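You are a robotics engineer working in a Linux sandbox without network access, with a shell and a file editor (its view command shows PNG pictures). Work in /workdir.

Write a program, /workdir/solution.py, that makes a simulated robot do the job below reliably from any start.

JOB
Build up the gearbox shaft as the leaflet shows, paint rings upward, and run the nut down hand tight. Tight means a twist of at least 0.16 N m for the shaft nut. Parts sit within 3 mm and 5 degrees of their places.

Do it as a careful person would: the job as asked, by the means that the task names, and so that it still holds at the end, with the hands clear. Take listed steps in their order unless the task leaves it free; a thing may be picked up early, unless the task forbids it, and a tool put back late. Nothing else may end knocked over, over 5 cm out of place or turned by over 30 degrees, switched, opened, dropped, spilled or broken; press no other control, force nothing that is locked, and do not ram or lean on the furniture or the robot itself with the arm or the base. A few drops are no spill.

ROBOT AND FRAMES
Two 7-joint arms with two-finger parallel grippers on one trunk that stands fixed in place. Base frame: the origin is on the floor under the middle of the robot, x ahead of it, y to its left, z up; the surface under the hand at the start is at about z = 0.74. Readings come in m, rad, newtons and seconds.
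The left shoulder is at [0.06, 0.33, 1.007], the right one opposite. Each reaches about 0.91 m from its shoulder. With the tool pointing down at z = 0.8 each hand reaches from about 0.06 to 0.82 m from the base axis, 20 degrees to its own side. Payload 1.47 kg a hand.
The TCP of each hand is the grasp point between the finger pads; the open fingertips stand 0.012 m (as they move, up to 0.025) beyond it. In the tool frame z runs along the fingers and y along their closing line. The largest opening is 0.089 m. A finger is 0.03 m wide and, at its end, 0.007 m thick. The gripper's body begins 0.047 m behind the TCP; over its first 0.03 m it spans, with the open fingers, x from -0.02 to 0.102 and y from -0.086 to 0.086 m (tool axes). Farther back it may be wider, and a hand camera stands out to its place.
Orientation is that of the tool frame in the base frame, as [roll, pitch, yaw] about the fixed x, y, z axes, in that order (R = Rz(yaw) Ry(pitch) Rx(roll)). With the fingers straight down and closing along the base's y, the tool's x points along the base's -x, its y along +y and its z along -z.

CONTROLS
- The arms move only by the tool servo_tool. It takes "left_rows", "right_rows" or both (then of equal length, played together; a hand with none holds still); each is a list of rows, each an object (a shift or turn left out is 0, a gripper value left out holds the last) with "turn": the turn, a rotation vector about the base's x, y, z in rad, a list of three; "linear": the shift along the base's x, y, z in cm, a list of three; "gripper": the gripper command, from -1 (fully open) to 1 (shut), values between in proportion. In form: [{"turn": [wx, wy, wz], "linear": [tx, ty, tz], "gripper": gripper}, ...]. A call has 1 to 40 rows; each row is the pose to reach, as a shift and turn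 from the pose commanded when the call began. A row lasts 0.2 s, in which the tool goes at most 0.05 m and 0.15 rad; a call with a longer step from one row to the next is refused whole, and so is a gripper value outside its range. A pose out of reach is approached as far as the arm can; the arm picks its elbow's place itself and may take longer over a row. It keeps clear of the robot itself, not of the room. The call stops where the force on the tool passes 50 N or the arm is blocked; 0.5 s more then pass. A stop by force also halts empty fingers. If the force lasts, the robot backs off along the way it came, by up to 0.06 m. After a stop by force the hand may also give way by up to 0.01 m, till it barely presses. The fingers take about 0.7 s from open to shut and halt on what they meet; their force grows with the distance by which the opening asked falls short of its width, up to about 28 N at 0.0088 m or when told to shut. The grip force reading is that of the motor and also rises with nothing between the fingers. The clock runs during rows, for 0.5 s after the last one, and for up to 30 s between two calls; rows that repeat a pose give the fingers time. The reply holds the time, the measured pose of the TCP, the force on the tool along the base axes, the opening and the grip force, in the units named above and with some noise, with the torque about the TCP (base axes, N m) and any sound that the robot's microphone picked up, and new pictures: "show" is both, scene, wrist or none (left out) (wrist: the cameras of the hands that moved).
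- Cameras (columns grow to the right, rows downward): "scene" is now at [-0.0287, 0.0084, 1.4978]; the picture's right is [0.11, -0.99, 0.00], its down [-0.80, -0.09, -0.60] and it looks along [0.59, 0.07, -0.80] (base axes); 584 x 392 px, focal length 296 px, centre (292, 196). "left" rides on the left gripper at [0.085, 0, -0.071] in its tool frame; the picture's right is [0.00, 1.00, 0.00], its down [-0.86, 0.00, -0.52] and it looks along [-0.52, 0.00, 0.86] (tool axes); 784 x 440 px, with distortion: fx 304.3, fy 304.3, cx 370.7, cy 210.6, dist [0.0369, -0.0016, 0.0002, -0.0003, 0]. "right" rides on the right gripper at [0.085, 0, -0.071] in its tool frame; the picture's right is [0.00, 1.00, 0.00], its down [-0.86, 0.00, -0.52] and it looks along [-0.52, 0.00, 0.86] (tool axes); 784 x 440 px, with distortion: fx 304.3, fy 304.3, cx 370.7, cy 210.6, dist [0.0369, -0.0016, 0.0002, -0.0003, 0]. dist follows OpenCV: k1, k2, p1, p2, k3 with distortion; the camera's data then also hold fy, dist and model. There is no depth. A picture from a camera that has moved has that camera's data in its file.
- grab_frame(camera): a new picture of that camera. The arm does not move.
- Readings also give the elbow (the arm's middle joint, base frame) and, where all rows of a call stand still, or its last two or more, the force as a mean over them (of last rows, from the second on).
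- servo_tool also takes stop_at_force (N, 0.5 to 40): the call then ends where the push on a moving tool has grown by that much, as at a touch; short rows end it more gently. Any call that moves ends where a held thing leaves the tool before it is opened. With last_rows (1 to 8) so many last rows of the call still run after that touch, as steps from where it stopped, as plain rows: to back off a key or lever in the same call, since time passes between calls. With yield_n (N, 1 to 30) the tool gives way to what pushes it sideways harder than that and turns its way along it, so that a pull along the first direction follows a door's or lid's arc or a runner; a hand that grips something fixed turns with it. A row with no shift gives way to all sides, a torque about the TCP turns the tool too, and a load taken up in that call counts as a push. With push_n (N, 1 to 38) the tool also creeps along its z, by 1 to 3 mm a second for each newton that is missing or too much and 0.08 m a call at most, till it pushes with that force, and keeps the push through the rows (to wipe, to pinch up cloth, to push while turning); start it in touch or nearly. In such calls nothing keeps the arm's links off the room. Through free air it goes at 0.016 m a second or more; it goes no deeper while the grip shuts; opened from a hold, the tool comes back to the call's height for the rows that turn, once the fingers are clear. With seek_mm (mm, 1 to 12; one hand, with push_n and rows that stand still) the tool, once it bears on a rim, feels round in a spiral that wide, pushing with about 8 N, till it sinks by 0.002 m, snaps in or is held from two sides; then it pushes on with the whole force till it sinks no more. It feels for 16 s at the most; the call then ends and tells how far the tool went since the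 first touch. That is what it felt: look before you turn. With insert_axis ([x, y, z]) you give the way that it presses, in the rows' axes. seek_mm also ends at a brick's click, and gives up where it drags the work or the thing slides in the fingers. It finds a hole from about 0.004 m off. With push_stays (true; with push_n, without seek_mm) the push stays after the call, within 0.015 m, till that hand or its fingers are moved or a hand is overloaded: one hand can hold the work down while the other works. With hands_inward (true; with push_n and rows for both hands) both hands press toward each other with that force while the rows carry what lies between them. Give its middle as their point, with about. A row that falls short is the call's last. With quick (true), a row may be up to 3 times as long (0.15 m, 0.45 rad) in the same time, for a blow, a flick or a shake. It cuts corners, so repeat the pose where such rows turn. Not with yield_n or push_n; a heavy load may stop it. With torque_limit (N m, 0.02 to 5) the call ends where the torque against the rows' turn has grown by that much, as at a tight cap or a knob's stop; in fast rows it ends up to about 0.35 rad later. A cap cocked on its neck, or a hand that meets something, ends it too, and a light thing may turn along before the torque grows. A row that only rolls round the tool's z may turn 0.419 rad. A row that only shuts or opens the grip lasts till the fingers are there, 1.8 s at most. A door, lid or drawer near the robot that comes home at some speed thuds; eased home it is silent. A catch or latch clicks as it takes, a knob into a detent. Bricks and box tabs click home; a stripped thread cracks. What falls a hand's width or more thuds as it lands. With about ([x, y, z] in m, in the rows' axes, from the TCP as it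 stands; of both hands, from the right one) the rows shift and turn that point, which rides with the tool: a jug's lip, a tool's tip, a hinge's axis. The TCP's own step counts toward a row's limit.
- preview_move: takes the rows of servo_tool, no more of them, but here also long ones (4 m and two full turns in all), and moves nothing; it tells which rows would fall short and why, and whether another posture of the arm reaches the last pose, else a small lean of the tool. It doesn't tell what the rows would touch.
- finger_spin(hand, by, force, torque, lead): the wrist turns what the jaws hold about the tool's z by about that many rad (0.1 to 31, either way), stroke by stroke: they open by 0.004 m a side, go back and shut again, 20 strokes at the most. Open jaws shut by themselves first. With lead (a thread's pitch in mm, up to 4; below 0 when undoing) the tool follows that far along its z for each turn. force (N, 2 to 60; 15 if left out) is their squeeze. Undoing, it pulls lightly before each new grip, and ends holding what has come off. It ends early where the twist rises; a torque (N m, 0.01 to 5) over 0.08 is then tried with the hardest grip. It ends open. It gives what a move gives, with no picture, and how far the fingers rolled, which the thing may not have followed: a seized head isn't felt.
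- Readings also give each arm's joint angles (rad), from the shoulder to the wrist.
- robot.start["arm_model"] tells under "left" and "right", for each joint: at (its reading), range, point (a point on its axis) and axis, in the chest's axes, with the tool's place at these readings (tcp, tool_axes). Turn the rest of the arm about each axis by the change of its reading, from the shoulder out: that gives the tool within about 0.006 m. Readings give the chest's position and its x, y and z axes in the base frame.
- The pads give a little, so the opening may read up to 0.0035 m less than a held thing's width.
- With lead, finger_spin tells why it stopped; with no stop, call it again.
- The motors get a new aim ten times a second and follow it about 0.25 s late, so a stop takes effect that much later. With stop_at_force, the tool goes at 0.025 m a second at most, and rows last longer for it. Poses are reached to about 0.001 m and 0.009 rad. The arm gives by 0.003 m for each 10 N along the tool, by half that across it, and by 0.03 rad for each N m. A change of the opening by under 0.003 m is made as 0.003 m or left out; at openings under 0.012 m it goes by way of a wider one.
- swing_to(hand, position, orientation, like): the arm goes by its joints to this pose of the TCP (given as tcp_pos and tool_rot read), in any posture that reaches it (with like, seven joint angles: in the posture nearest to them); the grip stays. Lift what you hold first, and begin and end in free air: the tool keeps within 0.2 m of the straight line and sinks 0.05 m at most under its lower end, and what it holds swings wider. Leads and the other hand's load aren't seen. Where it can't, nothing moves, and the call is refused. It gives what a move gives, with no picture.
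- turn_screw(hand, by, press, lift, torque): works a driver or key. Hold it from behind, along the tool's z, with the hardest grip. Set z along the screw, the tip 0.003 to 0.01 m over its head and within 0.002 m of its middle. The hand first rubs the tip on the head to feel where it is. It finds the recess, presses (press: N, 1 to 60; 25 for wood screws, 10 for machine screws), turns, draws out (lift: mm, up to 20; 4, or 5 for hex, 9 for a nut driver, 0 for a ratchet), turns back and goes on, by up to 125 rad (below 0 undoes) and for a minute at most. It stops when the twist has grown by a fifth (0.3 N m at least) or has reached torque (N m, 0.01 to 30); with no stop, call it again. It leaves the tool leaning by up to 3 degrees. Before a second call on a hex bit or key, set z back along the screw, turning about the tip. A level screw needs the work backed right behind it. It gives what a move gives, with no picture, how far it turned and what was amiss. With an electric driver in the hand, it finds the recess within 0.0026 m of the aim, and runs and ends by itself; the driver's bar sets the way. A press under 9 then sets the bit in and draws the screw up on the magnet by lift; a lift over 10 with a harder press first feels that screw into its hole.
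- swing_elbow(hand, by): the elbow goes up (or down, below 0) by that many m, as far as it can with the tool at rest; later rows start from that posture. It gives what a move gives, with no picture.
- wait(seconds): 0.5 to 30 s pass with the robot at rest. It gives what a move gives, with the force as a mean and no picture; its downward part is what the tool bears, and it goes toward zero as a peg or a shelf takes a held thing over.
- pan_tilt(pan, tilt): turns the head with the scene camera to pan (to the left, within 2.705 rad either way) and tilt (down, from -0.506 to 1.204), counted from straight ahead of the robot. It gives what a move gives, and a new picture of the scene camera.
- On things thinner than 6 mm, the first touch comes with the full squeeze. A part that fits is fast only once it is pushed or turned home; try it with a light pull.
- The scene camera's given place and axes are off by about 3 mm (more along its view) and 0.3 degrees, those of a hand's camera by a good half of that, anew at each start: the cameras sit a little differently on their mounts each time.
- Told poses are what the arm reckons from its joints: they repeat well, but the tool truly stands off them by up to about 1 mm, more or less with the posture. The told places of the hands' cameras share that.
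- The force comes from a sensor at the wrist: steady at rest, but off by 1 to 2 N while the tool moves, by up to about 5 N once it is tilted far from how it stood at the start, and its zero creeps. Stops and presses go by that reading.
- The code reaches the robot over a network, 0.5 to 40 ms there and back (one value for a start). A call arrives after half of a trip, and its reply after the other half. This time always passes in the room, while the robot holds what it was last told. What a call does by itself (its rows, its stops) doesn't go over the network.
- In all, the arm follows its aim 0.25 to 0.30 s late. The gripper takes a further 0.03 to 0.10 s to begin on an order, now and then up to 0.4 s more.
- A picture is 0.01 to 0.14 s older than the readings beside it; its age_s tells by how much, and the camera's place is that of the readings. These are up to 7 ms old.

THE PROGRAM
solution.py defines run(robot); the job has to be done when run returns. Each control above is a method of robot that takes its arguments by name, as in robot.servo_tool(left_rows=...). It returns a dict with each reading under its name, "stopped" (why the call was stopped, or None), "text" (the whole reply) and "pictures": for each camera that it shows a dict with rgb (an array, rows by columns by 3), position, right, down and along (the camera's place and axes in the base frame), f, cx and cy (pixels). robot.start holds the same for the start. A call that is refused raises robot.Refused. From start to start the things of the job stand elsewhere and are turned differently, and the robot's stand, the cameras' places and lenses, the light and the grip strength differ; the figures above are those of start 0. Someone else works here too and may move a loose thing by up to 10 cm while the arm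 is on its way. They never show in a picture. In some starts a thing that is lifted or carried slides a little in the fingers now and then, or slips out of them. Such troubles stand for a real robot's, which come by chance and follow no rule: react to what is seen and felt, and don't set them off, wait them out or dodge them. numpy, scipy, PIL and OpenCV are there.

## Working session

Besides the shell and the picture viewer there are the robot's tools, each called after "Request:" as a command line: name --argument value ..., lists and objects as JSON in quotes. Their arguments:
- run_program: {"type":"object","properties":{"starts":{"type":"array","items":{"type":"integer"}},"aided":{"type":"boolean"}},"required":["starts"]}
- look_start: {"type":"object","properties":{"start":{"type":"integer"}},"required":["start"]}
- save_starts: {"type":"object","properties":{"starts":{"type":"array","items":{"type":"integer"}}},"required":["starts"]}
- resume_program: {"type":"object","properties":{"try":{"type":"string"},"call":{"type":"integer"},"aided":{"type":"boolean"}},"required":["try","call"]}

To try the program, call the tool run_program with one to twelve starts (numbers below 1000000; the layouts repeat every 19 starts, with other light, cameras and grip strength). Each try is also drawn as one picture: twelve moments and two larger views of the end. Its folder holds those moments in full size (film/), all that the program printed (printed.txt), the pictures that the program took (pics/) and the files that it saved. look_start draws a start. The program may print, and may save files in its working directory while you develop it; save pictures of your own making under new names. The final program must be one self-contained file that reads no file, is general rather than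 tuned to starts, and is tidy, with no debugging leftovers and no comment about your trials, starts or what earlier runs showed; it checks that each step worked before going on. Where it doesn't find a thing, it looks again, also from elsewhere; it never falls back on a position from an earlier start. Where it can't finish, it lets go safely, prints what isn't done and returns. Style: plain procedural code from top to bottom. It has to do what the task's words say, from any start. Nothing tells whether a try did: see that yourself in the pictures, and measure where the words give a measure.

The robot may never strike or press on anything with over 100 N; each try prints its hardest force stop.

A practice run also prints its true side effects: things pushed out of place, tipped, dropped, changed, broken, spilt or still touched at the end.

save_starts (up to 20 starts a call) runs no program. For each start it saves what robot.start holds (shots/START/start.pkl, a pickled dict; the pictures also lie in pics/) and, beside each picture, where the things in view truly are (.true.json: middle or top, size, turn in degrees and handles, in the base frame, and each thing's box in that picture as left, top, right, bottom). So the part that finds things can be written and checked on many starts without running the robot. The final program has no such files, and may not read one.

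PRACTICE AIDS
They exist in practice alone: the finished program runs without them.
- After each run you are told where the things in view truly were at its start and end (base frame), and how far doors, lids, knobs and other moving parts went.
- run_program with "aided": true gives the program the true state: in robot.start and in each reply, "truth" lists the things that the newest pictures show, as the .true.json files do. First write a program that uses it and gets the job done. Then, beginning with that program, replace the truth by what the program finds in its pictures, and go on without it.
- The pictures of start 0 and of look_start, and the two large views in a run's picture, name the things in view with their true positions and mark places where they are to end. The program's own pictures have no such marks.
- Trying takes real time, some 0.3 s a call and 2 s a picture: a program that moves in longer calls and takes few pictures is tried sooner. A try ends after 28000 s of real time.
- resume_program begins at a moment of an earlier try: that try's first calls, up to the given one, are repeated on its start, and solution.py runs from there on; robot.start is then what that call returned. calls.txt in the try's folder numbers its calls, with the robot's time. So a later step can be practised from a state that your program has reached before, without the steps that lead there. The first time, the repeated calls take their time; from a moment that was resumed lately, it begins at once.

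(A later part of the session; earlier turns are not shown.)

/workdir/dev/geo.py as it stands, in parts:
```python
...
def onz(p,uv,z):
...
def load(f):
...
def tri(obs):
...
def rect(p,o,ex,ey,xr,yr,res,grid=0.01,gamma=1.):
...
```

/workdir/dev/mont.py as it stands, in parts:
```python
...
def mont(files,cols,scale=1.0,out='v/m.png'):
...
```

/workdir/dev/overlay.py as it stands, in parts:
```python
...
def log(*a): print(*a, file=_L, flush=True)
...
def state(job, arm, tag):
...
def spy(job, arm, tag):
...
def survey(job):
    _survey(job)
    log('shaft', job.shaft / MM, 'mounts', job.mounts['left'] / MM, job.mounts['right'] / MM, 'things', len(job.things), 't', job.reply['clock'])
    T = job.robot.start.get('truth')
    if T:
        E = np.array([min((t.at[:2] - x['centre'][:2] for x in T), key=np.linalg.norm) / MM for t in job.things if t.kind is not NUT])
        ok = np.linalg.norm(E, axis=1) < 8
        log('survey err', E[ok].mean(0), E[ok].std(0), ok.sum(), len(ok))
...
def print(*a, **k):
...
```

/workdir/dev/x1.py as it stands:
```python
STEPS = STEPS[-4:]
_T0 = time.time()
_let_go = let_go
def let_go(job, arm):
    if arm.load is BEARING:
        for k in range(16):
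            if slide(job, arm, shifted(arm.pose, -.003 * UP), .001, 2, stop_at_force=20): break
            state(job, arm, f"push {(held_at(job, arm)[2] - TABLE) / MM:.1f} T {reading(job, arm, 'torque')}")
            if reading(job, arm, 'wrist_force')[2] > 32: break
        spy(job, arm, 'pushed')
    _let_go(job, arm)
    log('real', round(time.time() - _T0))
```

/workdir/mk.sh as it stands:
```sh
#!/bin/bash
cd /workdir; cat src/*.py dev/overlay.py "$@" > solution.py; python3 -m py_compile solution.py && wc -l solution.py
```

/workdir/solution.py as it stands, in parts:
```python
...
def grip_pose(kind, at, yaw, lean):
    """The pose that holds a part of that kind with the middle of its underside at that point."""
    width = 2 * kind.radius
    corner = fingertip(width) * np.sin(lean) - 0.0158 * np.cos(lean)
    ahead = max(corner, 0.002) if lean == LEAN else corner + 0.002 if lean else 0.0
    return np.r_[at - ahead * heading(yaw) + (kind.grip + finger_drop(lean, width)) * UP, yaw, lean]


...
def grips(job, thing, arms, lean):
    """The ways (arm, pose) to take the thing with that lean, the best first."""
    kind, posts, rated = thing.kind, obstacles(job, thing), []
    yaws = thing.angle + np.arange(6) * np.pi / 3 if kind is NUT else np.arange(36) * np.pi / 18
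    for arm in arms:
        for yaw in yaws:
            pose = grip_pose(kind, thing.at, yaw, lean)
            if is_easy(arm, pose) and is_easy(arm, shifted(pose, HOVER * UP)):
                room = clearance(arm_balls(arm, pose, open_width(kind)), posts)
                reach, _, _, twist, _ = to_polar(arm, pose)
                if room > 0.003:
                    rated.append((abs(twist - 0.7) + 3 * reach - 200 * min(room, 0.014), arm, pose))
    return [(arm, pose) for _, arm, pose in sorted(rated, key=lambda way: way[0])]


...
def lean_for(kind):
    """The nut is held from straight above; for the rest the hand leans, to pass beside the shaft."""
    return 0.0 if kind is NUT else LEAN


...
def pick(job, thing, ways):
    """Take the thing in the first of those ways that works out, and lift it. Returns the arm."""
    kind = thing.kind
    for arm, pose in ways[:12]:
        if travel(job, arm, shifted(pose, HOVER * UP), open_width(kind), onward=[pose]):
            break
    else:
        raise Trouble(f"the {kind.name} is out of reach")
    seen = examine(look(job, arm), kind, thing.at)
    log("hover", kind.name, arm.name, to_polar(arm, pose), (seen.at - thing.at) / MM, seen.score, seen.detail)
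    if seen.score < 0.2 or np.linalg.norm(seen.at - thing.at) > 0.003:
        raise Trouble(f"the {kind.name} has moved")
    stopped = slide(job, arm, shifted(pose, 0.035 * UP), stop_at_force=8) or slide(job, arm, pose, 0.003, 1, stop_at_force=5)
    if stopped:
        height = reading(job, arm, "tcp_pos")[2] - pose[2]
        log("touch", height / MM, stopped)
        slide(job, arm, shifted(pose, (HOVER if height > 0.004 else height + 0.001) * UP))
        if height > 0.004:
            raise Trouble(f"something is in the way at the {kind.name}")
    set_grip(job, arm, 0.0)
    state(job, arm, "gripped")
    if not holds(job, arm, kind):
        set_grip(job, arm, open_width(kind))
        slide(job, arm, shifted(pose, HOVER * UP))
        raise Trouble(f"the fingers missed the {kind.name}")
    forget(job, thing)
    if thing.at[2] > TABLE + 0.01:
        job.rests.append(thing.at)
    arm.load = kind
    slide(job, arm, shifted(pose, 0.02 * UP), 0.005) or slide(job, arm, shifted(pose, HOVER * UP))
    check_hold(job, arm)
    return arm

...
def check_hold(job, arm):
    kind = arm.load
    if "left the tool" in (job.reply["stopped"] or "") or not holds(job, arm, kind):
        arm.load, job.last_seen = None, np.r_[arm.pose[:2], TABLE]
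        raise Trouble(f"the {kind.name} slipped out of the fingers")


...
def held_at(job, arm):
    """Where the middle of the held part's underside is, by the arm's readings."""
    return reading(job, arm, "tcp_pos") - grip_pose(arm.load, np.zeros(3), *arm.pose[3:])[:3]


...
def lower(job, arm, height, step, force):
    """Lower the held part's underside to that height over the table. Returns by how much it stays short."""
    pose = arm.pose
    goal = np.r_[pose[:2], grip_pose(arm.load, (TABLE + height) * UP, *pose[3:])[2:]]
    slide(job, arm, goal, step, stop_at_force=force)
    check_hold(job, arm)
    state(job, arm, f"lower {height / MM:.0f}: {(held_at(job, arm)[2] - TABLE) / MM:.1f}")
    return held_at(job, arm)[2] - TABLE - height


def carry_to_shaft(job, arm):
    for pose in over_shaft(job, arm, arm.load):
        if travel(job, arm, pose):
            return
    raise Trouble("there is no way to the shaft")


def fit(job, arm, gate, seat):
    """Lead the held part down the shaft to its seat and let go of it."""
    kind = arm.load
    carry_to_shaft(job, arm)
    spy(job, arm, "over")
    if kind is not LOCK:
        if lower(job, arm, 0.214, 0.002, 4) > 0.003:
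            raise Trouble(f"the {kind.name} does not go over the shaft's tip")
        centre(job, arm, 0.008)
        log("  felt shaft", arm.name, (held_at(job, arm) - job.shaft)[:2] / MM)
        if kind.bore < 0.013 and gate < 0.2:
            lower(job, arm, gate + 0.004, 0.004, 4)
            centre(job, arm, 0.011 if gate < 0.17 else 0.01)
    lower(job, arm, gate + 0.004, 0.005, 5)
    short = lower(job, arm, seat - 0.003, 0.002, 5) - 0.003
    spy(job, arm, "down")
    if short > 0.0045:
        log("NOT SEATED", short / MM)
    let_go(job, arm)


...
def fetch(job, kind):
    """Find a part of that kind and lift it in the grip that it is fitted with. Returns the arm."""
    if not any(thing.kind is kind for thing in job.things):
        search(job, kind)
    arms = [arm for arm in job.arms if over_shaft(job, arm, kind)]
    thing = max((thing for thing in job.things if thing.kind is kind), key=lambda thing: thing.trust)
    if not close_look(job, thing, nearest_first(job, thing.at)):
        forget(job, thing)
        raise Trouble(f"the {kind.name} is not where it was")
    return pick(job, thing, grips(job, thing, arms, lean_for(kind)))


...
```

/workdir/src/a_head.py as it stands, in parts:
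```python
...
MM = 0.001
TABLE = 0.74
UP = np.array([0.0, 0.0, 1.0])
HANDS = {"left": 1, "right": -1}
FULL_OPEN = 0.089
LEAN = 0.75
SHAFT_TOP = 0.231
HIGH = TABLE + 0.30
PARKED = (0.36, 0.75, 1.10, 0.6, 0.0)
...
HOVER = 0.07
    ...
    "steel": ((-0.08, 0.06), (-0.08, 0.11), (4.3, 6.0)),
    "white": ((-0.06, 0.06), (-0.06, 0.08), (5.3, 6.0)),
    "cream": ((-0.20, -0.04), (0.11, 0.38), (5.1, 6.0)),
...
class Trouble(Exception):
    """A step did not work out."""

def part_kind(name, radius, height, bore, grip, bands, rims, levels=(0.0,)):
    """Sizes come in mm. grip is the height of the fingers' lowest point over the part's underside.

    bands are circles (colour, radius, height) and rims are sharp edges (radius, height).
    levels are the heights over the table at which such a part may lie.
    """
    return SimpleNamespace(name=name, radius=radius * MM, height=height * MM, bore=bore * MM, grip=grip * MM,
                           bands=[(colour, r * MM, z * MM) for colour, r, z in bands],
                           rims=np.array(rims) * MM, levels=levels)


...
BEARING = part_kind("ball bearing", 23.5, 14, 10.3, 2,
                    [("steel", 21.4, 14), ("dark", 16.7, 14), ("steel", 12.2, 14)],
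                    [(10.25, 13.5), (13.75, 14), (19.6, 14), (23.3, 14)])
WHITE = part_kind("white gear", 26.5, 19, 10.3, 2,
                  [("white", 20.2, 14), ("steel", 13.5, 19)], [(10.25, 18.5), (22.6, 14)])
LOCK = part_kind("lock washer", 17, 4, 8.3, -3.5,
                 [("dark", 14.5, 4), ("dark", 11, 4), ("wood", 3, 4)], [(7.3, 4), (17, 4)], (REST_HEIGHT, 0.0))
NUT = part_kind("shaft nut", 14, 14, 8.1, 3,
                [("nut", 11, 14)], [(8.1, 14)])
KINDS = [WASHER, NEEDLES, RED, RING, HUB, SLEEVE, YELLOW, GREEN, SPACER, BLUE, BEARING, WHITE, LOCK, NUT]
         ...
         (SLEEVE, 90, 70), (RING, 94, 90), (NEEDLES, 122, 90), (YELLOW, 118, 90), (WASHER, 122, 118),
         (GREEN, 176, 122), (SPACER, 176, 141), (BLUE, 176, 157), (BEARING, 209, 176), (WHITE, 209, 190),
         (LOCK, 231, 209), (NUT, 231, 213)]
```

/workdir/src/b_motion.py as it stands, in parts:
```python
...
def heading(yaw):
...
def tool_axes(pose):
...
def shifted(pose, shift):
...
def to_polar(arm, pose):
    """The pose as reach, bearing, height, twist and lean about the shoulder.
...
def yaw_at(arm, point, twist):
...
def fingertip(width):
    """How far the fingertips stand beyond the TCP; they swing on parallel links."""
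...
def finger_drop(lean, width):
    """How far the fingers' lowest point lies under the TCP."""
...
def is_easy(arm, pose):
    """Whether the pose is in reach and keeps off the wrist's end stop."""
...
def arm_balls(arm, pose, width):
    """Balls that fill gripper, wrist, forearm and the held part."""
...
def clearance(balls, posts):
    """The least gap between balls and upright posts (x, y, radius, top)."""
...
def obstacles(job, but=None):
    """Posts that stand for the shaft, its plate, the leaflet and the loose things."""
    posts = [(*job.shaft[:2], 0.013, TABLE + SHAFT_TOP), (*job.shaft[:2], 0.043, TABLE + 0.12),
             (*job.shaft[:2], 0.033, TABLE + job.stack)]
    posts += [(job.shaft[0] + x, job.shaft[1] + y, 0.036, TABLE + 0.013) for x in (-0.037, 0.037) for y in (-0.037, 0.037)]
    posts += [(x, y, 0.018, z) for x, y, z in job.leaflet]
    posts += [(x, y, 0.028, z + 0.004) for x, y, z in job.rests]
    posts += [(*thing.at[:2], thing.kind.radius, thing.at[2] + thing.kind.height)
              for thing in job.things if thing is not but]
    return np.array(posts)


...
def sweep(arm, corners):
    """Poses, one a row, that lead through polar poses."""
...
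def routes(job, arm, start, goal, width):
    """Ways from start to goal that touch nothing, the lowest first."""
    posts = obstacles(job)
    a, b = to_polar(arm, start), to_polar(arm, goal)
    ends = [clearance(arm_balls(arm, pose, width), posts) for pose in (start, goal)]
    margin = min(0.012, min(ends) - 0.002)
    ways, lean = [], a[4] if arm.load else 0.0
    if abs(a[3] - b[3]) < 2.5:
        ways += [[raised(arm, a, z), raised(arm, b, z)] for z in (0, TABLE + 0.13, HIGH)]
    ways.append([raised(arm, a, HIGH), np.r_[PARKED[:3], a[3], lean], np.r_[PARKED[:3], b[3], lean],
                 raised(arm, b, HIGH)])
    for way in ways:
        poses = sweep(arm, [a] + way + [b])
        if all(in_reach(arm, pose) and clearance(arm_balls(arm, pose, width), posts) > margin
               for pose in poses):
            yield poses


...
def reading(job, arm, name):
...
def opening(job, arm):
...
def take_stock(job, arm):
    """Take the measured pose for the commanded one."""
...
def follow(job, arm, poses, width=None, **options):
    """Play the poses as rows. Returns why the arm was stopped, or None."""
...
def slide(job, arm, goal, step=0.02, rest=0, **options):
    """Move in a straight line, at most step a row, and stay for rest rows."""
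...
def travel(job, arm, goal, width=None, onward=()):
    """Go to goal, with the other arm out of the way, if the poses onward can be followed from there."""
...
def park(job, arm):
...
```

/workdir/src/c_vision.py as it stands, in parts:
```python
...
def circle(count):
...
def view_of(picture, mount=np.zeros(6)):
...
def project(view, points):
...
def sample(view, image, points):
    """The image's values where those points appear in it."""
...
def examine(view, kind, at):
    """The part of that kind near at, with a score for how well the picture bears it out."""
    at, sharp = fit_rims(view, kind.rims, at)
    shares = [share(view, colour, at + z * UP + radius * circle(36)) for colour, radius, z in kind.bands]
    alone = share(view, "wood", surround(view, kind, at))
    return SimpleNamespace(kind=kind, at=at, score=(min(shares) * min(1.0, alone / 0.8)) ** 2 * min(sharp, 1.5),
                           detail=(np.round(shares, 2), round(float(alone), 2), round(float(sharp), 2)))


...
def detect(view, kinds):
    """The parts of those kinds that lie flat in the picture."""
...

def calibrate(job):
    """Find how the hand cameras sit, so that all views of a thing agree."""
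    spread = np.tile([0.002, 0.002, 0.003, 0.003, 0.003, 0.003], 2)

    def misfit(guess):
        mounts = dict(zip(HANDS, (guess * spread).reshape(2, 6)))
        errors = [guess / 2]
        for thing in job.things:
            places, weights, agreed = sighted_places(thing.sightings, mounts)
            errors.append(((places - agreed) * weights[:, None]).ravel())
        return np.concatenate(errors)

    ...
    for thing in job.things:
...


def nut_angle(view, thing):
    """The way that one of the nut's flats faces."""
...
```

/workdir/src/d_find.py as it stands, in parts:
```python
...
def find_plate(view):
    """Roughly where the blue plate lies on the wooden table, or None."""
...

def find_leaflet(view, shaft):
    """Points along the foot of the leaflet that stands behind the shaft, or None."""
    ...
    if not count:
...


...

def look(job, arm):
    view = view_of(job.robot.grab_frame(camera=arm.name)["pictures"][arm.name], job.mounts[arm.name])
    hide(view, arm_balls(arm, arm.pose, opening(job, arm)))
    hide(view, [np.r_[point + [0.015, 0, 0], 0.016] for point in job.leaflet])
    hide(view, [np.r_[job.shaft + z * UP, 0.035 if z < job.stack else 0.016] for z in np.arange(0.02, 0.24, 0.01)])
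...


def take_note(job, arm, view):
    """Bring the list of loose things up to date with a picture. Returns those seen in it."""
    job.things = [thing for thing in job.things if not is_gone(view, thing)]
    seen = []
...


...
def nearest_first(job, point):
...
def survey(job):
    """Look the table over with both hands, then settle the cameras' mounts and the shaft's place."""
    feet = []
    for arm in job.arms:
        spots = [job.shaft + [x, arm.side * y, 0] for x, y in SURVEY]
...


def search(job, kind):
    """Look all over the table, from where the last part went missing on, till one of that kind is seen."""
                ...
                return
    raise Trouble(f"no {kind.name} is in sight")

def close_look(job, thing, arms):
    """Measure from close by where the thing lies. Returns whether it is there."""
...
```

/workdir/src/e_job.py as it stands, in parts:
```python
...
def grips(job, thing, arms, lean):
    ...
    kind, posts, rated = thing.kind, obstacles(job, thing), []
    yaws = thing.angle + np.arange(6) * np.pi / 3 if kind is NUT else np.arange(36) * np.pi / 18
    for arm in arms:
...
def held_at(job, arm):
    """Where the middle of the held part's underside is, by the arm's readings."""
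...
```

```bash
cd /workdir && cat > dev/tnut.py <<'E'
exec(open('dev/lib.py').read())
import geo
t,p=[x for x in pickle.load(open('runs/005_start0/close.pkl','rb')) if x[0]['name']=='nut'][0]
v=view_of(p);d=detect(v,[NUT])[0];print(d.at,np.degrees(nut_angle(v,d)))
ims=[geo.rect(p,d.at+.014*UP,[1,0,0],[0,1,0],(-.025,.025),(-.025,.025),.000125,.005)]
fs=sorted(glob.glob('runs/011_start3/pics/*left.png'));print([f.split('/')[-1] for f in fs])
ims+=[cv2.imread(f)[40:440,170:570] for f in fs[11:14]]
mont(ims,4,1,'v/m.png')
E
python3 dev/tnut.py; grep -n " 12[3-9]\.\| 13[0-3]\." runs/011_start3/calls.txt
```

```text
[0.39 0.06 0.74] 40.0
['000_left.png', '007_left.png', '011_left.png', '014_left.png', '018_left.png', '021_left.png', '025_left.png', '028_left.png', '032_left.png', '035_left.png', '077_left.png', '080_left.png', '090_left.png', '107_left.png', '112_left.png', '186_left.png', '189_left.png', '198_left.png', '201_left.png', '210_left.png', '213_left.png', '221_left.png', '225_left.png', '233_left.png', '237_left.png']
89:89 123.8 s servo_tool
90:90 125.4 s servo_tool
91:91 127.2 s servo_tool
92:92 128.9 s servo_tool
93:93 130.7 s servo_tool
94:94 131.5 s servo_tool
95:95 132.2 s servo_tool
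```

View /workdir/v/m.png

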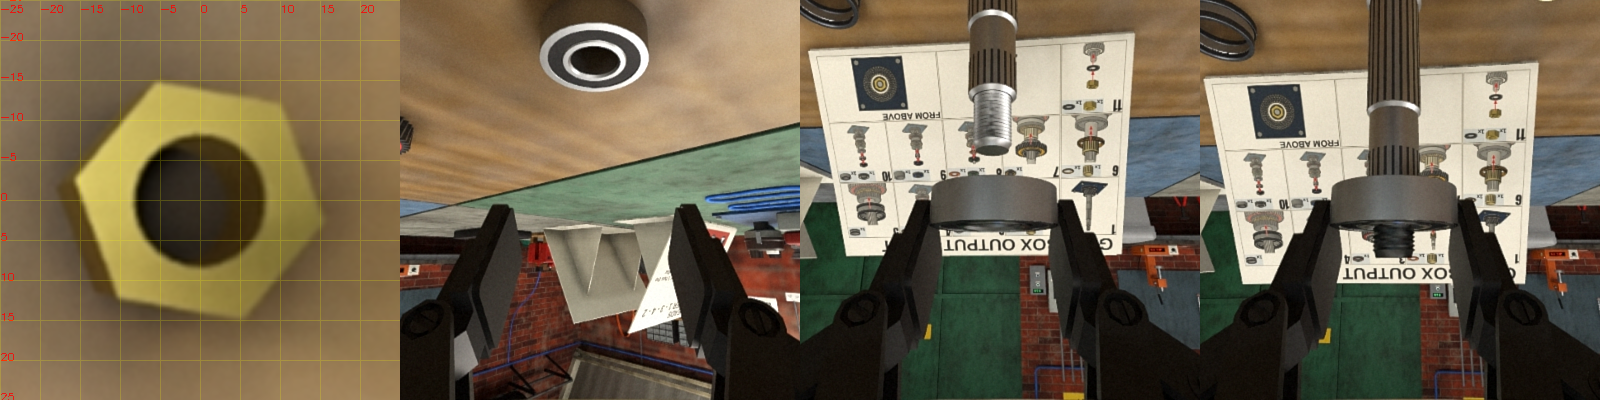

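```bash
cd /workdir && sed -i 's/yaws = thing.angle + np.arange(6) \* np.pi \/ 3 if/yaws = thing.angle + np.arange(0.5, 6) * np.pi \/ 3 if/' src/e_job.py && sed -i 's/"shaft nut", 14, 14/"shaft nut", 13.5, 14/' src/a_head.py && cat > dev/x2.py <<'E'
def run(robot):
    arms = [SimpleNamespace(name=name, side=side, shoulder=np.array([0.06, 0.33 * side, 1.007]), load=None) for name, side in HANDS.items()]
    job = SimpleNamespace(robot=robot, reply=robot.start, arms=arms)
    arm = arms[0]; take_stock(job, arm); arm.pose[4] = LEAN; arm.axes = tool_axes(arm.pose); arm.load = BEARING; robot.start['truth'] = []
    for F in (6, 10, 14, 18, 22, 26, 30, 34, 38):
        job.reply = robot.servo_tool(left_rows=[{}] * 12, push_n=F, insert_axis=[0, 0, -1])
        state(job, arm, f"push {F} {(held_at(job, arm)[2] - TABLE) / MM:.1f} T {reading(job, arm, 'torque')}")
        spy(job, arm, '')
E
./mk.sh dev/x2.py
```

```text
985 solution.py
```

Request:
resume_program --try "011_start3" --call 89 --aided true

```text
start 3: the program ran to its end; ended at 158 s after 20 calls; force stops 0; side effects: none; picture: runs/012_start3/film.png
truly, at the start (base frame, m): thrust washer middle [0.464, 0.147, 0.754], turned -96.0 degrees; needle bearing middle [0.377, -0.095, 0.754], turned 175.0 degrees; red-ringed gear middle [0.742, 0.383, 0.754], turned -30.0 degrees; brass synchro ring middle [0.609, -0.114, 0.744], turned -21.0 degrees; synchro hub middle [0.649, 0.27, 0.746], turned -173.0 degrees; shift sleeve middle [0.717, -0.183, 0.752], turned -36.0 degrees; brass synchro ring middle [0.568, 0.114, 0.744], turned 111.0 degrees; needle bearing middle [0.668, 0.118, 0.754], turned -171.0 degrees; yellow-ringed gear middle [0.685, -0.287, 0.754], turned 8.0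 degrees; thrust washer middle [0.45, -0.124, 0.754], turned -73.0 degrees; green-ringed gear middle [0.458, 0.23, 0.749], turned -178.0 degrees; spacer tube middle [0.475, -0.334, 0.748], turned 147.0 degrees; blue-ringed gear middle [0.565, -0.235, 0.749], turned -114.0 degrees; ball bearing middle [0.555, 0.433, 0.747], turned -143.0 degrees; white-ringed gear middle [0.42, -0.018, 0.749], turned -62.0 degrees; dark lock washer middle [0.458, -0.212, 0.754], turned -78.0 degrees
truly, at the end (base frame, m): thrust washer middle [0.464, 0.147, 0.754], turned -96.0 degrees; needle bearing middle [0.377, -0.095, 0.754], turned 175.0 degrees; red-ringed gear middle [0.742, 0.383, 0.754], turned -30.0 degrees; brass synchro ring middle [0.609, -0.114, 0.744], turned -21.0 degrees; synchro hub middle [0.649, 0.27, 0.746], turned -173.0 degrees; shift sleeve middle [0.717, -0.183, 0.752], turned -36.0 degrees; brass synchro ring middle [0.568, 0.114, 0.744], turned 111.0 degrees; needle bearing middle [0.668, 0.118, 0.754], turned -171.0 degrees; yellow-ringed gear middle [0.685, -0.287, 0.754], turned 8.0 degrees; thrust washer middle [0.45, -0.124, 0.754], turned -73.0 degrees; green-ringed gear middle [0.458, 0.23, 0.749], turned -178.0 degrees; spacer tube middle [0.475, -0.334, 0.748], turned 147.0 degrees; blue-ringed gear middle [0.565, -0.235, 0.749], turned -114.0 degrees; ball bearing middle [0.585, 0.0, 0.92], turned 161.0 degrees; white-ringed gear middle [0.42, -0.018, 0.749], turned -62.0 degrees; dark lock washer middle [0.458, -0.212, 0.754], turned -78.0 degrees
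```

```bash
cd /workdir && cat $(ls -d runs/* | tail -1)/log.txt
```

```text
   push 6 203.9 T [0.06 0.17 0.04] t 126.8 e [ 0.  -0.5 -1.9] F [-0.4, 0.3, 5.2] w 0.0455  
   spy  off [-0.73  0.46 -0.87] tilt 0 [203. 217.]
   push 10 201.9 T [0.08 0.21 0.05] t 130.6 e [ 0.  -0.4 -3.9] F [-1.9, 1.3, 8.6] w 0.0455  
   spy  off [-0.73  0.36 -0.87] tilt 0 [201. 215.]
   push 14 199.8 T [0.1  0.22 0.04] t 134.3 e [-0.2 -0.6 -6. ] F [-3.4, 2.3, 12.5] w 0.0455  
   spy  off [-0.53  0.56 -0.77] tilt 0 [199. 213.]
   push 18 197.3 T [0.13 0.23 0.04] t 138.0 e [-0.1 -0.6 -8.5] F [-5.0, 3.4, 15.9] w 0.0455  
   spy  off [-0.63  0.56 -0.27] tilt 1 [197. 211.]
   push 22 180.6 T [0.11 0.18 0.04] t 141.8 e [  0.   -0.6 -25.2] F [-4.9, 3.4, 15.8] w 0.0452  
   spy  off [-0.73  0.56  0.43] tilt 2 [180. 196.]
   push 26 164.8 T [0.17 0.06 0.05] t 145.5 e [  1.8  -0.3 -41. ] F [0.3, 1.8, 15.8] w 0.0452  
   spy  off [-2.53  0.26  8.23] tilt 1 [172. 187.]
   push 30 145.4 T [ 0.15  0.12 -0.01] t 149.2 e [  2.3  -0.5 -60.4] F [-1.8, 3.4, 22.9] w 0.0447  
   spy  off [-3.03  0.46 27.63] tilt 1 [172. 187.]
   push 34 108.7 T [-0.06  0.07 -0.02] t 152.2 e [ -1.5  -0.6 -97.1] F [0.9, -0.9, 1.6] w 0.0247 STOP ['stopped in row 9 (left hand): the held thing left the tool; the commanded pose is now the measured one']
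   push 38 108.6 T [0.42 0.25 0.  ] t 156.7 e [ -1.6  -0.5 -97.2] F [-13.1, 7.2, 36.4] w 0.0247  
```

```bash
cd /workdir && python3 - <<'E'
import json,glob,pickle
import numpy as np
for s in (1,4):
    T=json.load(open(glob.glob(f'shots/{s}/pics/*scene*.true.json')[0]))
    print(T.keys(),[t for t in T['things'] if 'leaf' in t['name'] or 'rest' in t['name']][:2])
import sys;sys.path.insert(0,'dev')
from geo import *
D=pickle.load(open('runs/009_start1/data.pkl','rb'));S=D['survey']
print(onz(S[2],[(107,599-440),(416,676-440)],.74),onz(S[6],[(304,1521-1320),(587,1532-1320)],.74),onz(S[0],[(153,266)],.74),onz(S[1],[(1000-784,159)],.74),onz(S[5],[(1286-784,1041-880)],.74))
print(tri([(S[2],(416,236)),(S[6],(587,212)),(S[0],(153,266)),(S[1],(216,159))]),tri([(S[2],(107,159)),(S[6],(304,201)),(S[5],(502,161))]))
for p,uv in ((S[2],(300,215)),(S[6],(430,215)),(S[5],(600,160)),(D['scene'],(330,95))):
    L=np.log(p['rgb'][uv[1],uv[0]]+8.);print(p['rgb'][uv[1],uv[0]],L[0]-L[1]-.6*(L[1]-L[2]),L[1]-L[2],L[1])
E
```

```text
dict_keys(['time_s', 'things']) []
dict_keys(['time_s', 'things']) []
[[ 0.79717652 -0.1660305   0.74      ]
 [ 0.83657522  0.25650892  0.74      ]] [[ 0.79894355 -0.16371796  0.74      ]
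 [ 0.84351972  0.26330038  0.74      ]] [[0.83906487 0.25496175 0.74      ]] [[0.83692824 0.25301381 0.74      ]] [[ 0.79852945 -0.16119657  0.74      ]]
[0.83307036 0.25513067 0.74678967] [ 0.79521543 -0.16239069  0.74460517]
[152 153 143] -0.04470526665235983 0.06412452816953884 5.081404364984463
[200 194 176] -0.02672878157521872 0.09333193979221921 5.308267697401205
[132 125 109] -0.025611821666848292 0.1281751934239974 4.890349128221754
[203 194 175] -0.015678490661008654 0.09878154455978372 5.308267697401205
```

```bash
cd /workdir && python3 - <<'E'
s=open('src/a_head.py').read()
s=s.replace('(-0.06, 0.08), (5.3, 6.0)),','(-0.06, 0.10), (5.1, 6.0)),\n    "paper": ((-0.12, 0.06), (-0.04, 0.18), (4.8, 6.0)),')
s=s.replace('[("white", 20.2, 14), ("steel", 13.5, 19)]','[("white", 20.4, 14), ("steel", 14.5, 19)]')
s=s.replace('(BEARING, 209, 176), (WHITE, 209, 190)','(BEARING, 207, 176), (WHITE, 207, 190)')
open('src/a_head.py','w').write(s)
s=open('src/c_vision.py').read()
s=s.replace("* min(sharp, 1.5),","* sharp,")
open('src/c_vision.py','w').write(s)
s=open('src/d_find.py').read()
a=s.index("def find_leaflet");b=s.index("def look(")
s=s[:a]+'''def on_leaflet(stand, across, up):
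    """Points on the leaflet, which leans back from the middle of its foot at stand (x, y, yaw)."""
    back, aside = heading(stand[2]), heading(stand[2] + np.pi / 2)
    return np.r_[stand[:2], TABLE + 0.005] + np.outer(across, aside) + np.outer(up, 0.5 * back + 0.866 * UP)


def fit_leaflet(views, stand, step, count):
    """The stand near that one at which the leaflet's edges fit best, and how well, from 0 to 1."""
    along, inset = (grid.ravel() for grid in np.meshgrid(np.linspace(-1, 1, 15), step * np.array([0.7, 1.5, 3])))

    def border(stand, inset):
        return on_leaflet(stand, np.r_[0.19 * along, 0.21 - inset, inset - 0.21], np.r_[inset, np.tile(0.08 + 0.06 * along, 2)])

    def fit(stand):
        return np.mean([sample(view, view.paper, border(stand, inset)) * (1 - sample(view, view.paper, border(stand, -inset)))
                        * sample(view, view.free, border(stand, -inset)) for view in views])

    stands = [stand + step * np.array([x, y, 5 * turn]) for x in range(-count, count + 1)
              for y in range(-count, count + 1) for turn in range(-4, 5)]
    best = max(stands, key=fit)
    return best, fit(best)


def paper_view(view):
    """What fit_leaflet() needs of a view."""
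    paper = cv2.morphologyEx(view.colours["paper"], cv2.MORPH_CLOSE, np.ones((5, 5)))
    return SimpleNamespace(at=view.at, axes=view.axes, picture=view.picture, paper=paper, free=np.ones_like(paper))


def place_leaflet(job, stand):
    """Note where the leaflet stands, and points just behind its face."""
    across, up = np.meshgrid(np.linspace(-0.195, 0.195, 17), np.r_[0.01:0.1:0.015, 0.1:0.33:0.03])
    job.stand, job.leaflet = stand, on_leaflet(stand, across, up) + 0.012 * heading(stand[2])


def find_fixtures(job):
    """Find shaft and leaflet with the head camera."""
    for pan, tilt in ((0.0, 0.93), (0.25, 0.8), (-0.25, 0.8)):
        view = view_of(job.robot.pan_tilt(pan=pan, tilt=tilt)["pictures"]["scene"])
        job.shaft = find_plate(view)
        if job.shaft is not None:
            stand, match = fit_leaflet([paper_view(view)], np.r_[job.shaft[:2] + [0.25, 0], 0], 0.012, 16)
            if match > 0.3:
                return place_leaflet(job, stand)
    raise Trouble("the shaft and its leaflet are not in sight")


'''+s[b:]
s=s.replace("[np.r_[point + [0.015, 0, 0], 0.016] for point in job.leaflet]","[np.r_[point, 0.014] for point in job.leaflet if point[2] > TABLE + 0.04]")
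s=s.replace("    feet = []\n","    feet, papers = [], []\n").replace('''                take_note(job, arm, view)
                if sample''','''                take_note(job, arm, view)
                papers.append(paper_view(view))
                if sample''')
s=s.replace("    calibrate(job)\n","    calibrate(job)\n    place_leaflet(job, fit_leaflet(papers, job.stand, 0.003, 5)[0])\n")
open('src/d_find.py','w').write(s)
E
cat > dev/tleaf.py <<'E'
exec(open('dev/lib.py').read())
ims=[]
for s in (1,2,3,4,5,7,8,10,12,14,15,17):
    D=pickle.load(open(f'runs/009_start{s}/data.pkl','rb'));t0=time.time()
    v=view_of(D['scene']);sh=find_plate(v)
    a,m=fit_leaflet([paper_view(v)], np.r_[sh[:2] + [0.25, 0], 0], 0.012, 16);t1=time.time()
    V=[paper_view(view_of(p)) for p in D['survey']]
    b,n=fit_leaflet(V,a,.003,5)
    print(s,(a-np.r_[sh[:2],0])*1000,round(m,2),(b-a)*1000,round(n,2),round(t1-t0,1),round(time.time()-t1,1))
    v=V[2];im=v.picture['rgb'][:,:,::-1].copy()
    for u in project(v,on_leaflet(b,np.r_[np.linspace(-.21,.21,20),[.21]*20,[-.21]*20],np.r_[[0]*20,np.tile(np.linspace(0,.3,20),2)])): cv2.circle(im,u.round().astype(int).tolist(),2,(0,0,255),-1)
    ims.append(im)
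mont(ims[:6],3,.66,'v/m.png')
E
python3 dev/tleaf.py
```

```text
1 [ 226.  -12. -120.] 0.96 [-3.  3. 30.] 0.53 1.4 1.4
2 [190. -12. 180.] 0.95 [  6.  12. -45.] 0.48 1.4 1.3
3 [214. -48.   0.] 0.96 [ 0. -9. 30.] 0.48 1.4 1.3
4 [ 190. -108.    0.] 0.96 [ 0. -3. 30.] 0.5 1.4 1.4
5 [226. -48.  60.] 0.94 [  6.   6. -15.] 0.58 1.4 1.4
7 [202. -72.  60.] 0.95 [ -6.   6. -45.] 0.46 1.4 1.3
8 [226. -96. 120.] 0.94 [-15.  -9.  15.] 0.4 1.4 1.4
10 [214. -60. 120.] 0.96 [ 9. -6.  0.] 0.54 1.4 1.4
12 [190. -48. -60.] 0.96 [ 0. -6. 60.] 0.5 1.4 1.3
14 [226.  60. -60.] 0.95 [-9. -6. 30.] 0.5 1.4 1.3
15 [202. 108. -60.] 0.96 [ 0. -6. 15.] 0.43 1.4 1.3
17 [166. -96.  60.] 0.93 [  9. -12.  60.] 0.42 1.4 1.3
```

View /workdir/v/m.png

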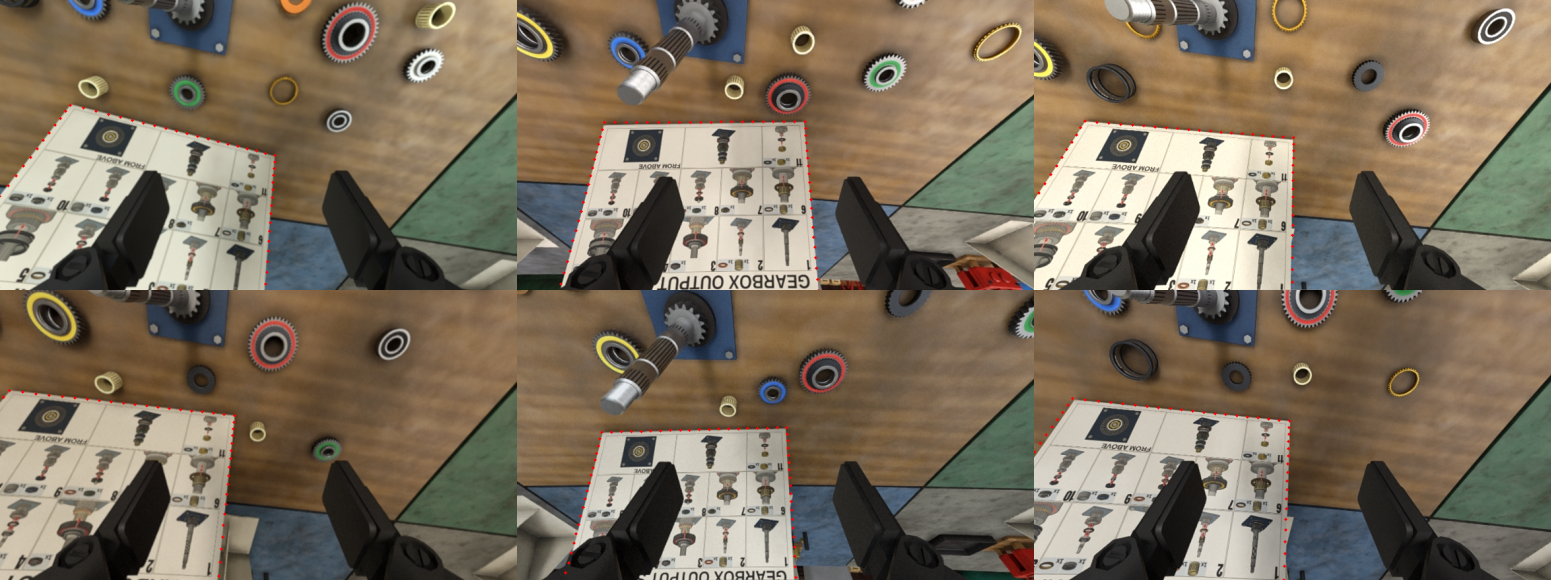

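```bash
cd /workdir && python3 - <<'E'
s=open('src/d_find.py').read()
s=s.replace("job.stand, 0.003, 5)","job.stand, 0.003, 7)")
open('src/d_find.py','w').write(s)
s=open('src/b_motion.py').read()
s=s.replace("(x, y, 0.018, z) for x, y, z in job.leaflet","(x, y, 0.017, z) for x, y, z in job.leaflet")
s=s.replace("< 0.638","< 0.641")
s=s.replace("for z in (0, TABLE + 0.13, HIGH)]","for z in sorted((0, TABLE + 0.13, b[2], HIGH))]")
open('src/b_motion.py','w').write(s)
s=open('src/a_head.py').read()
s=s.replace('''def part_kind(''','''class Slipped(Trouble):
    """The held part left the fingers."""


def part_kind(''')
open('src/a_head.py','w').write(s)
E
cat > src/e_job.py <<'E'


# ---------------------------------------------------------------- gripping

def finger_corner(lean, width):
    """How far the fingers' lowest corner lies ahead of the TCP."""
    return fingertip(width) * np.sin(lean) - 0.0158 * np.cos(lean)


def grip_pose(kind, at, yaw, lean):
    """The pose that holds a part of that kind with the middle of its underside at that point."""
    width = 2 * kind.radius
    corner = finger_corner(lean, width)
    ahead = max(corner, 0.002) if lean > 0.6 else corner + 0.002 if lean > 0.2 else 0.0
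    return np.r_[at - ahead * heading(yaw) + (kind.grip + finger_drop(lean, width)) * UP, yaw, lean]


def lean_for(kind):
    """The nut is held from straight above; for the rest the hand leans, to pass beside the shaft."""
    return 0.0 if kind is NUT else LEAN


def open_width(kind):
    return min(2 * kind.radius + 0.014, FULL_OPEN)


def set_grip(job, arm, width):
    follow(job, arm, [arm.pose] * 4, width)


def holds(job, arm, kind):
    return -0.004 < opening(job, arm) - 2 * kind.radius < 0.0015


def check_hold(job, arm):
    kind = arm.load
    if "left the tool" in (job.reply["stopped"] or "") or opening(job, arm) < kind.radius:
        log("SLIP", kind.name, (held_at(job, arm) - job.shaft) / MM, job.reply["clock"], job.reply["text"][-60:].split("\n")[-1])
        arm.load, job.last_seen = None, np.r_[arm.pose[:2], TABLE]
        raise Slipped(f"the {kind.name} slipped out of the fingers")


def held_at(job, arm):
    """Where the middle of the held part's underside is, by the arm's readings."""
    return reading(job, arm, "tcp_pos") - grip_pose(arm.load, np.zeros(3), *arm.pose[3:])[:3]


def grips(job, thing, arms, lean):
    """The ways (arm, pose) to take the thing with that lean, the best first."""
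    kind, posts, rated = thing.kind, obstacles(job, thing), []
    yaws = thing.angle + np.arange(0.5, 6) * np.pi / 3 if kind is NUT else np.arange(36) * np.pi / 18
    for arm in arms:
        for yaw in yaws:
            pose = grip_pose(kind, thing.at, yaw, lean)
            if is_easy(arm, pose) and is_easy(arm, shifted(pose, HOVER * UP)):
                room = clearance(arm_balls(arm, pose, open_width(kind)), posts)
                reach, _, _, twist, _ = to_polar(arm, pose)
                if room > 0.003:
                    rated.append((abs(twist - 0.7) + 6 * reach - 250 * min(room, 0.012), arm, pose))
    return [(arm, pose) for _, arm, pose in sorted(rated, key=lambda way: way[0])]


def pick(job, thing, ways):
    """Take the thing in the first of those ways that the arm can follow. Returns that arm, or None."""
    kind = thing.kind
    for arm, pose in ways[:15]:
        if travel(job, arm, shifted(pose, HOVER * UP), open_width(kind), onward=[pose]):
            break
    else:
        return None
    seen = examine(look(job, arm), kind, thing.at)
    log("hover", arm.name, to_polar(arm, pose), (seen.at - thing.at)[:2] / MM, round(float(seen.score), 2))
    if seen.score < 0.15 or np.linalg.norm(seen.at - thing.at) > 0.003:
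        raise Trouble(f"the {kind.name} has moved")
    if (slide(job, arm, shifted(pose, 0.035 * UP), stop_at_force=8)
            or slide(job, arm, pose, 0.003, rest=1, stop_at_force=5)):
        height = reading(job, arm, "tcp_pos")[2] - pose[2]
        log("TOUCH", height / MM)
        slide(job, arm, shifted(pose, (HOVER if height > 0.003 else height + 0.001) * UP))
        if height > 0.003:
            raise Trouble(f"something is in the way at the {kind.name}")
    set_grip(job, arm, 0.0)
    state(job, arm, "gripped")
    if not holds(job, arm, kind):
        set_grip(job, arm, open_width(kind))
        slide(job, arm, shifted(pose, HOVER * UP))
        raise Trouble(f"the fingers missed the {kind.name}")
    forget(job, thing)
    if thing.at[2] > TABLE + 0.01:
        job.rests.append(thing.at)
    arm.load = kind
    follow(job, arm, [shifted(arm.pose, part * HOVER * UP) for part in (0.05, 0.12, 0.25, 0.45, 0.7, 1)])
    check_hold(job, arm)
    return arm


def forget(job, thing):
    job.things = [other for other in job.things if other is not thing]
    job.last_seen = np.r_[thing.at[:2], TABLE]


def lower(job, arm, height, step, force):
    """Lower the held part's underside to that height over the table. Returns the height that it got to."""
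    goal = np.r_[arm.pose[:2], grip_pose(arm.load, (TABLE + height) * UP, *arm.pose[3:])[2:]]
    slide(job, arm, goal, step, stop_at_force=force)
    check_hold(job, arm)
    state(job, arm, f"lower {height / MM:.0f}: {(held_at(job, arm)[2] - TABLE) / MM:.1f}")
    return held_at(job, arm)[2] - TABLE


def let_go(job, arm, kind):
    slide(job, arm, np.r_[arm.pose[:2], reading(job, arm, "tcp_pos")[2], arm.pose[3:]], rest=3, width=open_width(kind))
    arm.load = None


def put_down(job, arm):
    """Lay the held part on a free spot of the table from which it is easy to take."""
    kind, lean = arm.load, min(LEANS, key=lambda lean: abs(lean - arm.pose[4]))
    spots = [job.shaft + [x, y, 0] for x in np.arange(-0.16, 0.1, 0.04) for y in np.arange(-0.4, 0.41, 0.04)]
    for spot in sorted(spots, key=lambda spot: np.linalg.norm(spot - arm.pose[:3])):
        if clearance(np.array([[*spot, kind.radius]]), obstacles(job)) < 0.025:
            continue
        thing = SimpleNamespace(kind=kind, at=spot, angle=0.0, trust=20.0, sightings=[])
        if len(grips(job, thing, fitting_arms(job, kind), lean_for(kind))) < (3 if kind is NUT else 6):
            continue
        for _, pose in grips(job, thing, [arm], lean)[:3]:
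            if travel(job, arm, shifted(pose, HOVER * UP), onward=[pose]):
                lower(job, arm, 0.015, 0.005, 6)
                lower(job, arm, -0.004, 0.002, 4)
                let_go(job, arm, kind)
                job.things.append(thing)
                slide(job, arm, shifted(pose, HOVER * UP))
                return
    raise Trouble(f"there is no room to lay the {kind.name} down")


def fetch(job, kind):
    """Find a part of that kind and lift it in the grip that it is fitted with. Returns the arm."""
    if not any(thing.kind is kind for thing in job.things):
        search(job, kind)
    thing = max((thing for thing in job.things if thing.kind is kind), key=lambda thing: thing.trust)
    if not close_look(job, thing, nearest_first(job, thing.at)):
        forget(job, thing)
        raise Trouble(f"the {kind.name} is not where it was")
    arm = pick(job, thing, grips(job, thing, fitting_arms(job, kind), lean_for(kind)))
    if arm:
        return arm
    for lean in LEANS:
        arm = pick(job, thing, grips(job, thing, job.arms, lean))
        if arm:
            put_down(job, arm)
            raise Trouble(f"the {kind.name} had to be laid in a handier place")
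    raise Trouble(f"the {kind.name} is out of reach")


# ---------------------------------------------------------------- fitting

def over_shaft(job, arm, kind):
    """The poses that hold such a part just over the shaft's tip, the nearest first."""
    twists = (np.pi,) if kind is NUT else (0.5, 0.9, 5.7, 5.3)
    poses = [grip_pose(kind, job.shaft + (SHAFT_TOP + 0.012) * UP, yaw_at(arm, job.shaft, twist), lean_for(kind))
             for twist in sorted(twists, key=lambda twist: abs(twist - to_polar(arm, arm.pose)[3]) > 2.6)]
    return [pose for pose in poses if is_easy(arm, pose)]


def fitting_arms(job, kind):
    return [arm for arm in job.arms if over_shaft(job, arm, kind)]


def carry_to_shaft(job, arm):
    """Bring the held part low over the table to the shaft, and there up over its tip."""
    posts = obstacles(job)
    spots = [spot for spot in job.shaft + 0.14 * circle(18) if clearance(np.array([[*spot, 0.02]]), posts) > 0.015]
    spots.sort(key=lambda spot: np.linalg.norm(spot - arm.pose[:3]))
    for goal in over_shaft(job, arm, arm.load):
        for spot in spots[:3] if np.linalg.norm((arm.pose - goal)[:2]) > 0.18 else []:
            pose = grip_pose(arm.load, spot + 0.05 * UP, *goal[3:])
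            if (np.linalg.norm((arm.pose - pose)[:2]) < np.linalg.norm((arm.pose - goal)[:2]) and is_easy(arm, pose)
                    and clearance(arm_balls(arm, pose, opening(job, arm)), posts) > 0.012 and travel(job, arm, pose)):
                break
        if travel(job, arm, goal):
            return
    raise Trouble("there is no way to the shaft")


def feel(job, arm, middle, way, play):
    """Move the held part sideways till its bore touches the shaft. Returns how far from middle that is."""
    start = (arm.pose - middle)[:3] @ way
    near = max(start, play - 0.002)
    steps = np.r_[np.arange(near, start, -0.004)[::-1], np.arange(near, play + 0.007, 0.0006)]
    touched = follow(job, arm, [shifted(middle, step * way) for step in steps], stop_at_force=2.5)
    check_hold(job, arm)
    if not touched:
        raise Trouble(f"the shaft is not inside the {arm.load.name}")
    return (reading(job, arm, "tcp_pos") - middle[:3]) @ way


def centre(job, arm):
    """Centre the held part round the thread by touch."""
    play = arm.load.bore - 0.0076
    for way in (heading(arm.pose[3]), heading(arm.pose[3] + np.pi / 2)):
        middle = arm.pose
        ahead = feel(job, arm, middle, way, play)
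        behind = feel(job, arm, middle, -way, 2 * play - ahead)
        log("  centre", round((ahead - behind) / 2 / MM, 2), "play", round(((ahead + behind) / 2 - play) / MM, 2))
        slide(job, arm, shifted(middle, (ahead - behind) / 2 * way), 0.006)
    log("  felt shaft", arm.name, (held_at(job, arm) - job.shaft)[:2] / MM)
    job.felt.append(held_at(job, arm)[:2])
    job.shaft[:2] = np.median(job.felt, axis=0)


def slip_over_tip(job, arm):
    """Lower the held part round the thread; if it has slid in the fingers, feel for the bore."""
    over = arm.pose
    for ahead in (0, 0.002, -0.002, 0.004, -0.004):
        slide(job, arm, shifted(over, ahead * heading(over[3])))
        if lower(job, arm, THREAD, 0.002, 4) < THREAD + 0.008:
            return
        slide(job, arm, shifted(arm.pose, 0.008 * UP))
    raise Trouble(f"the {arm.load.name} does not go over the shaft's tip")


def lead_down(job, arm, gate, seat):
    """Lead the held part from the thread down to its seat. Returns whether it was felt to land there."""
    kind = arm.load
    if kind is not LOCK:
        centre(job, arm)
    if gate < THREAD - 0.01:
        lower(job, arm, gate + 0.004, 0.005, 5)
    if kind is BEARING:
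        lower(job, arm, gate - 0.008, 0.0015, 10)
        return False
    height = lower(job, arm, seat - 0.005, 0.002, 5)
    spy(job, arm, "down")
    return abs(height - seat) < 0.0015


def press_home(job, arm, kind, axis, seat):
    """Press on the part's top, a finger on either side of the shaft. Returns its underside's height."""
    yaw, width = arm.pose[3], 2 * kind.bore + 0.003
    on_top = axis - finger_corner(LEAN, width) * heading(yaw) + (kind.height + finger_drop(LEAN, width)) * UP
    height = arm.pose[2] - grip_pose(kind, axis, yaw, LEAN)[2] + 0.006
    slide(job, arm, np.r_[on_top + height * UP, yaw, LEAN], 0.008, width=open_width(kind))
    set_grip(job, arm, width)
    for depth, step, force in ((0.004, 0.002, 6), (0.0095, 0.001, 38 if kind is BEARING else 18)):
        slide(job, arm, np.r_[on_top + (seat - depth) * UP, yaw, LEAN], step, rest=1, stop_at_force=force)
        height = reading(job, arm, "tcp_pos")[2] - on_top[2]
        state(job, arm, f"PRESS {height / MM:.1f}")
        if height < seat + 0.0015:
            break
    slide(job, arm, np.r_[on_top + (height + 0.005) * UP, yaw, LEAN], 0.005)
    set_grip(job, arm, open_width(kind))
    return height


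def take_up_again(job, arm, kind, at):
    """Grip a part that hangs on the shaft, and lift it back to the thread."""
    slide(job, arm, grip_pose(kind, at, arm.pose[3], LEAN), 0.003, stop_at_force=5)
    set_grip(job, arm, 0.0)
    arm.load = kind
    lower(job, arm, THREAD, 0.005, 20)


def back_off(job, arm):
    slide(job, arm, shifted(arm.pose, 0.012 * UP), 0.006)
    slide(job, arm, shifted(arm.pose, 0.03 * UP - 0.09 * heading(arm.pose[3])), 0.025)


def fit(job, arm, gate, seat):
    """Bring the held part to its seat on the shaft and make sure that it is there."""
    kind, height = arm.load, None
    carry_to_shaft(job, arm)
    spy(job, arm, "over")
    for _ in range(3):
        try:
            if height is None:
                slip_over_tip(job, arm)
            else:
                take_up_again(job, arm, kind, job.shaft + height * UP)
            landed = lead_down(job, arm, gate, seat)
        except Slipped as trouble:
            print(trouble)
            landed = False
        let_go(job, arm, kind)
        height = seat if landed else press_home(job, arm, kind, job.shaft, seat)
        if height < seat + 0.002:
            break
    back_off(job, arm)
    if height < seat - 0.002:
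        raise Trouble(f"the {kind.name} is not on the shaft")
    if height > seat + 0.002:
        raise Hopeless(f"the {kind.name} does not go down to its seat")


def run_nut_down(job, arm, seat):
    carry_to_shaft(job, arm)
    spy(job, arm, "over")
    lower(job, arm, seat, 0.001, 4)
    spy(job, arm, "down")
    for _ in range(4):
        job.reply = job.robot.finger_spin(hand=arm.name, by=25, force=15, torque=0.3, lead=2)
        take_stock(job, arm)
        state(job, arm, f"spin {(held_at(job, arm)[2] - TABLE) / MM:.1f} {job.reply['stopped']}")
        spy(job, arm, "spun")
    let_go(job, arm, NUT)
    slide(job, arm, shifted(arm.pose, 0.03 * UP))


# ---------------------------------------------------------------- the job

def do_step(job, kind, gate, seat):
    for _ in range(10):
        try:
            for arm in job.arms:
                if arm.load:
                    put_down(job, arm)
            arm = fetch(job, kind)
            if kind is NUT:
                run_nut_down(job, arm, seat)
            else:
                fit(job, arm, gate, seat)
            job.stack = max(job.stack, seat + kind.height)
            return
        except Trouble as trouble:
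            print(trouble)
    raise Hopeless(f"the {kind.name} could not be fitted")


def run(robot):
    arms = [SimpleNamespace(name=name, side=side, shoulder=np.array([0.06, 0.33 * side, 1.007]), load=None)
            for name, side in HANDS.items()]
    job = SimpleNamespace(robot=robot, reply=robot.start, arms=arms, mounts={name: np.zeros(6) for name in HANDS},
                          things=[], rests=[], felt=[], stack=0.046)
    for arm in arms:
        take_stock(job, arm)
        follow(job, arm, sweep(arm, [to_polar(arm, arm.pose), np.array(PARKED)]))
    try:
        find_fixtures(job)
        job.last_seen = job.shaft
        survey(job)
        for kind, gate, seat in STEPS:
            do_step(job, kind, gate * MM, seat * MM)
    except (Trouble, Hopeless) as trouble:
        print(trouble)
    for arm in arms:
        try:
            park(job, arm)
        except Trouble as trouble:
            print(trouble)
E
python3 - <<'E'
s=open('/workdir/src/a_head.py').read()
s=s.replace('''def part_kind(''','''class Hopeless(Exception):
    """Trying again will not help."""


def part_kind(''')
s=s.replace("SHAFT_TOP = 0.231\n","LEANS = (LEAN, 0.4, 0.0)\nSHAFT_TOP = 0.231\nTHREAD = 0.214\n")
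open('/workdir/src/a_head.py','w').write(s)
s=open('/workdir/src/d_find.py').read()
s=s.replace('raise Trouble(f"no {kind.name} is in sight")','raise Hopeless(f"no {kind.name} is in sight")')
open('/workdir/src/d_find.py','w').write(s)
s=open('/workdir/dev/overlay.py').read()
s=s.replace("'t', job.reply['clock'])\n    _do_step","'t', job.reply['clock'], 'real', round(time.time() - _T0), 'call', job.robot.n)\n    _save(job)\n    _do_step")
s+='''_T0 = time.time()
class _Count:
    def __init__(self, robot): self.r, self.n, self.start, self.Refused = robot, 0, robot.start, robot.Refused
    def __getattr__(self, name):
        def call(**k):
            self.n += 1
            return getattr(self.r, name)(**k)
        return call
def _save(job):
    d = {k: v for k, v in vars(job).items() if k not in ('robot', 'reply', 'things')}
    d['things'] = [dict(vars(t), kind=t.kind.name, sightings=[]) for t in job.things]
    pickle.dump(d, open(f'job{job.robot.n}.pkl', 'wb'))
def _load(robot, f):
    job = SimpleNamespace(**pickle.load(open(f, 'rb')), robot=_Count(robot), reply=robot.start)
    job.things = [SimpleNamespace(**dict(t, kind=[k for k in KINDS if k.name == t['kind']][0])) for t in job.things]
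    return job
_run = run
def run(robot): _run(_Count(robot))
'''
s=s.replace("l[:230]","l[:400]")
open('/workdir/dev/overlay.py','w').write(s)
E
echo "STEPS = STEPS[-4:]" > dev/x1.py; ./mk.sh dev/x1.py
```

```text
1137 solution.py
```

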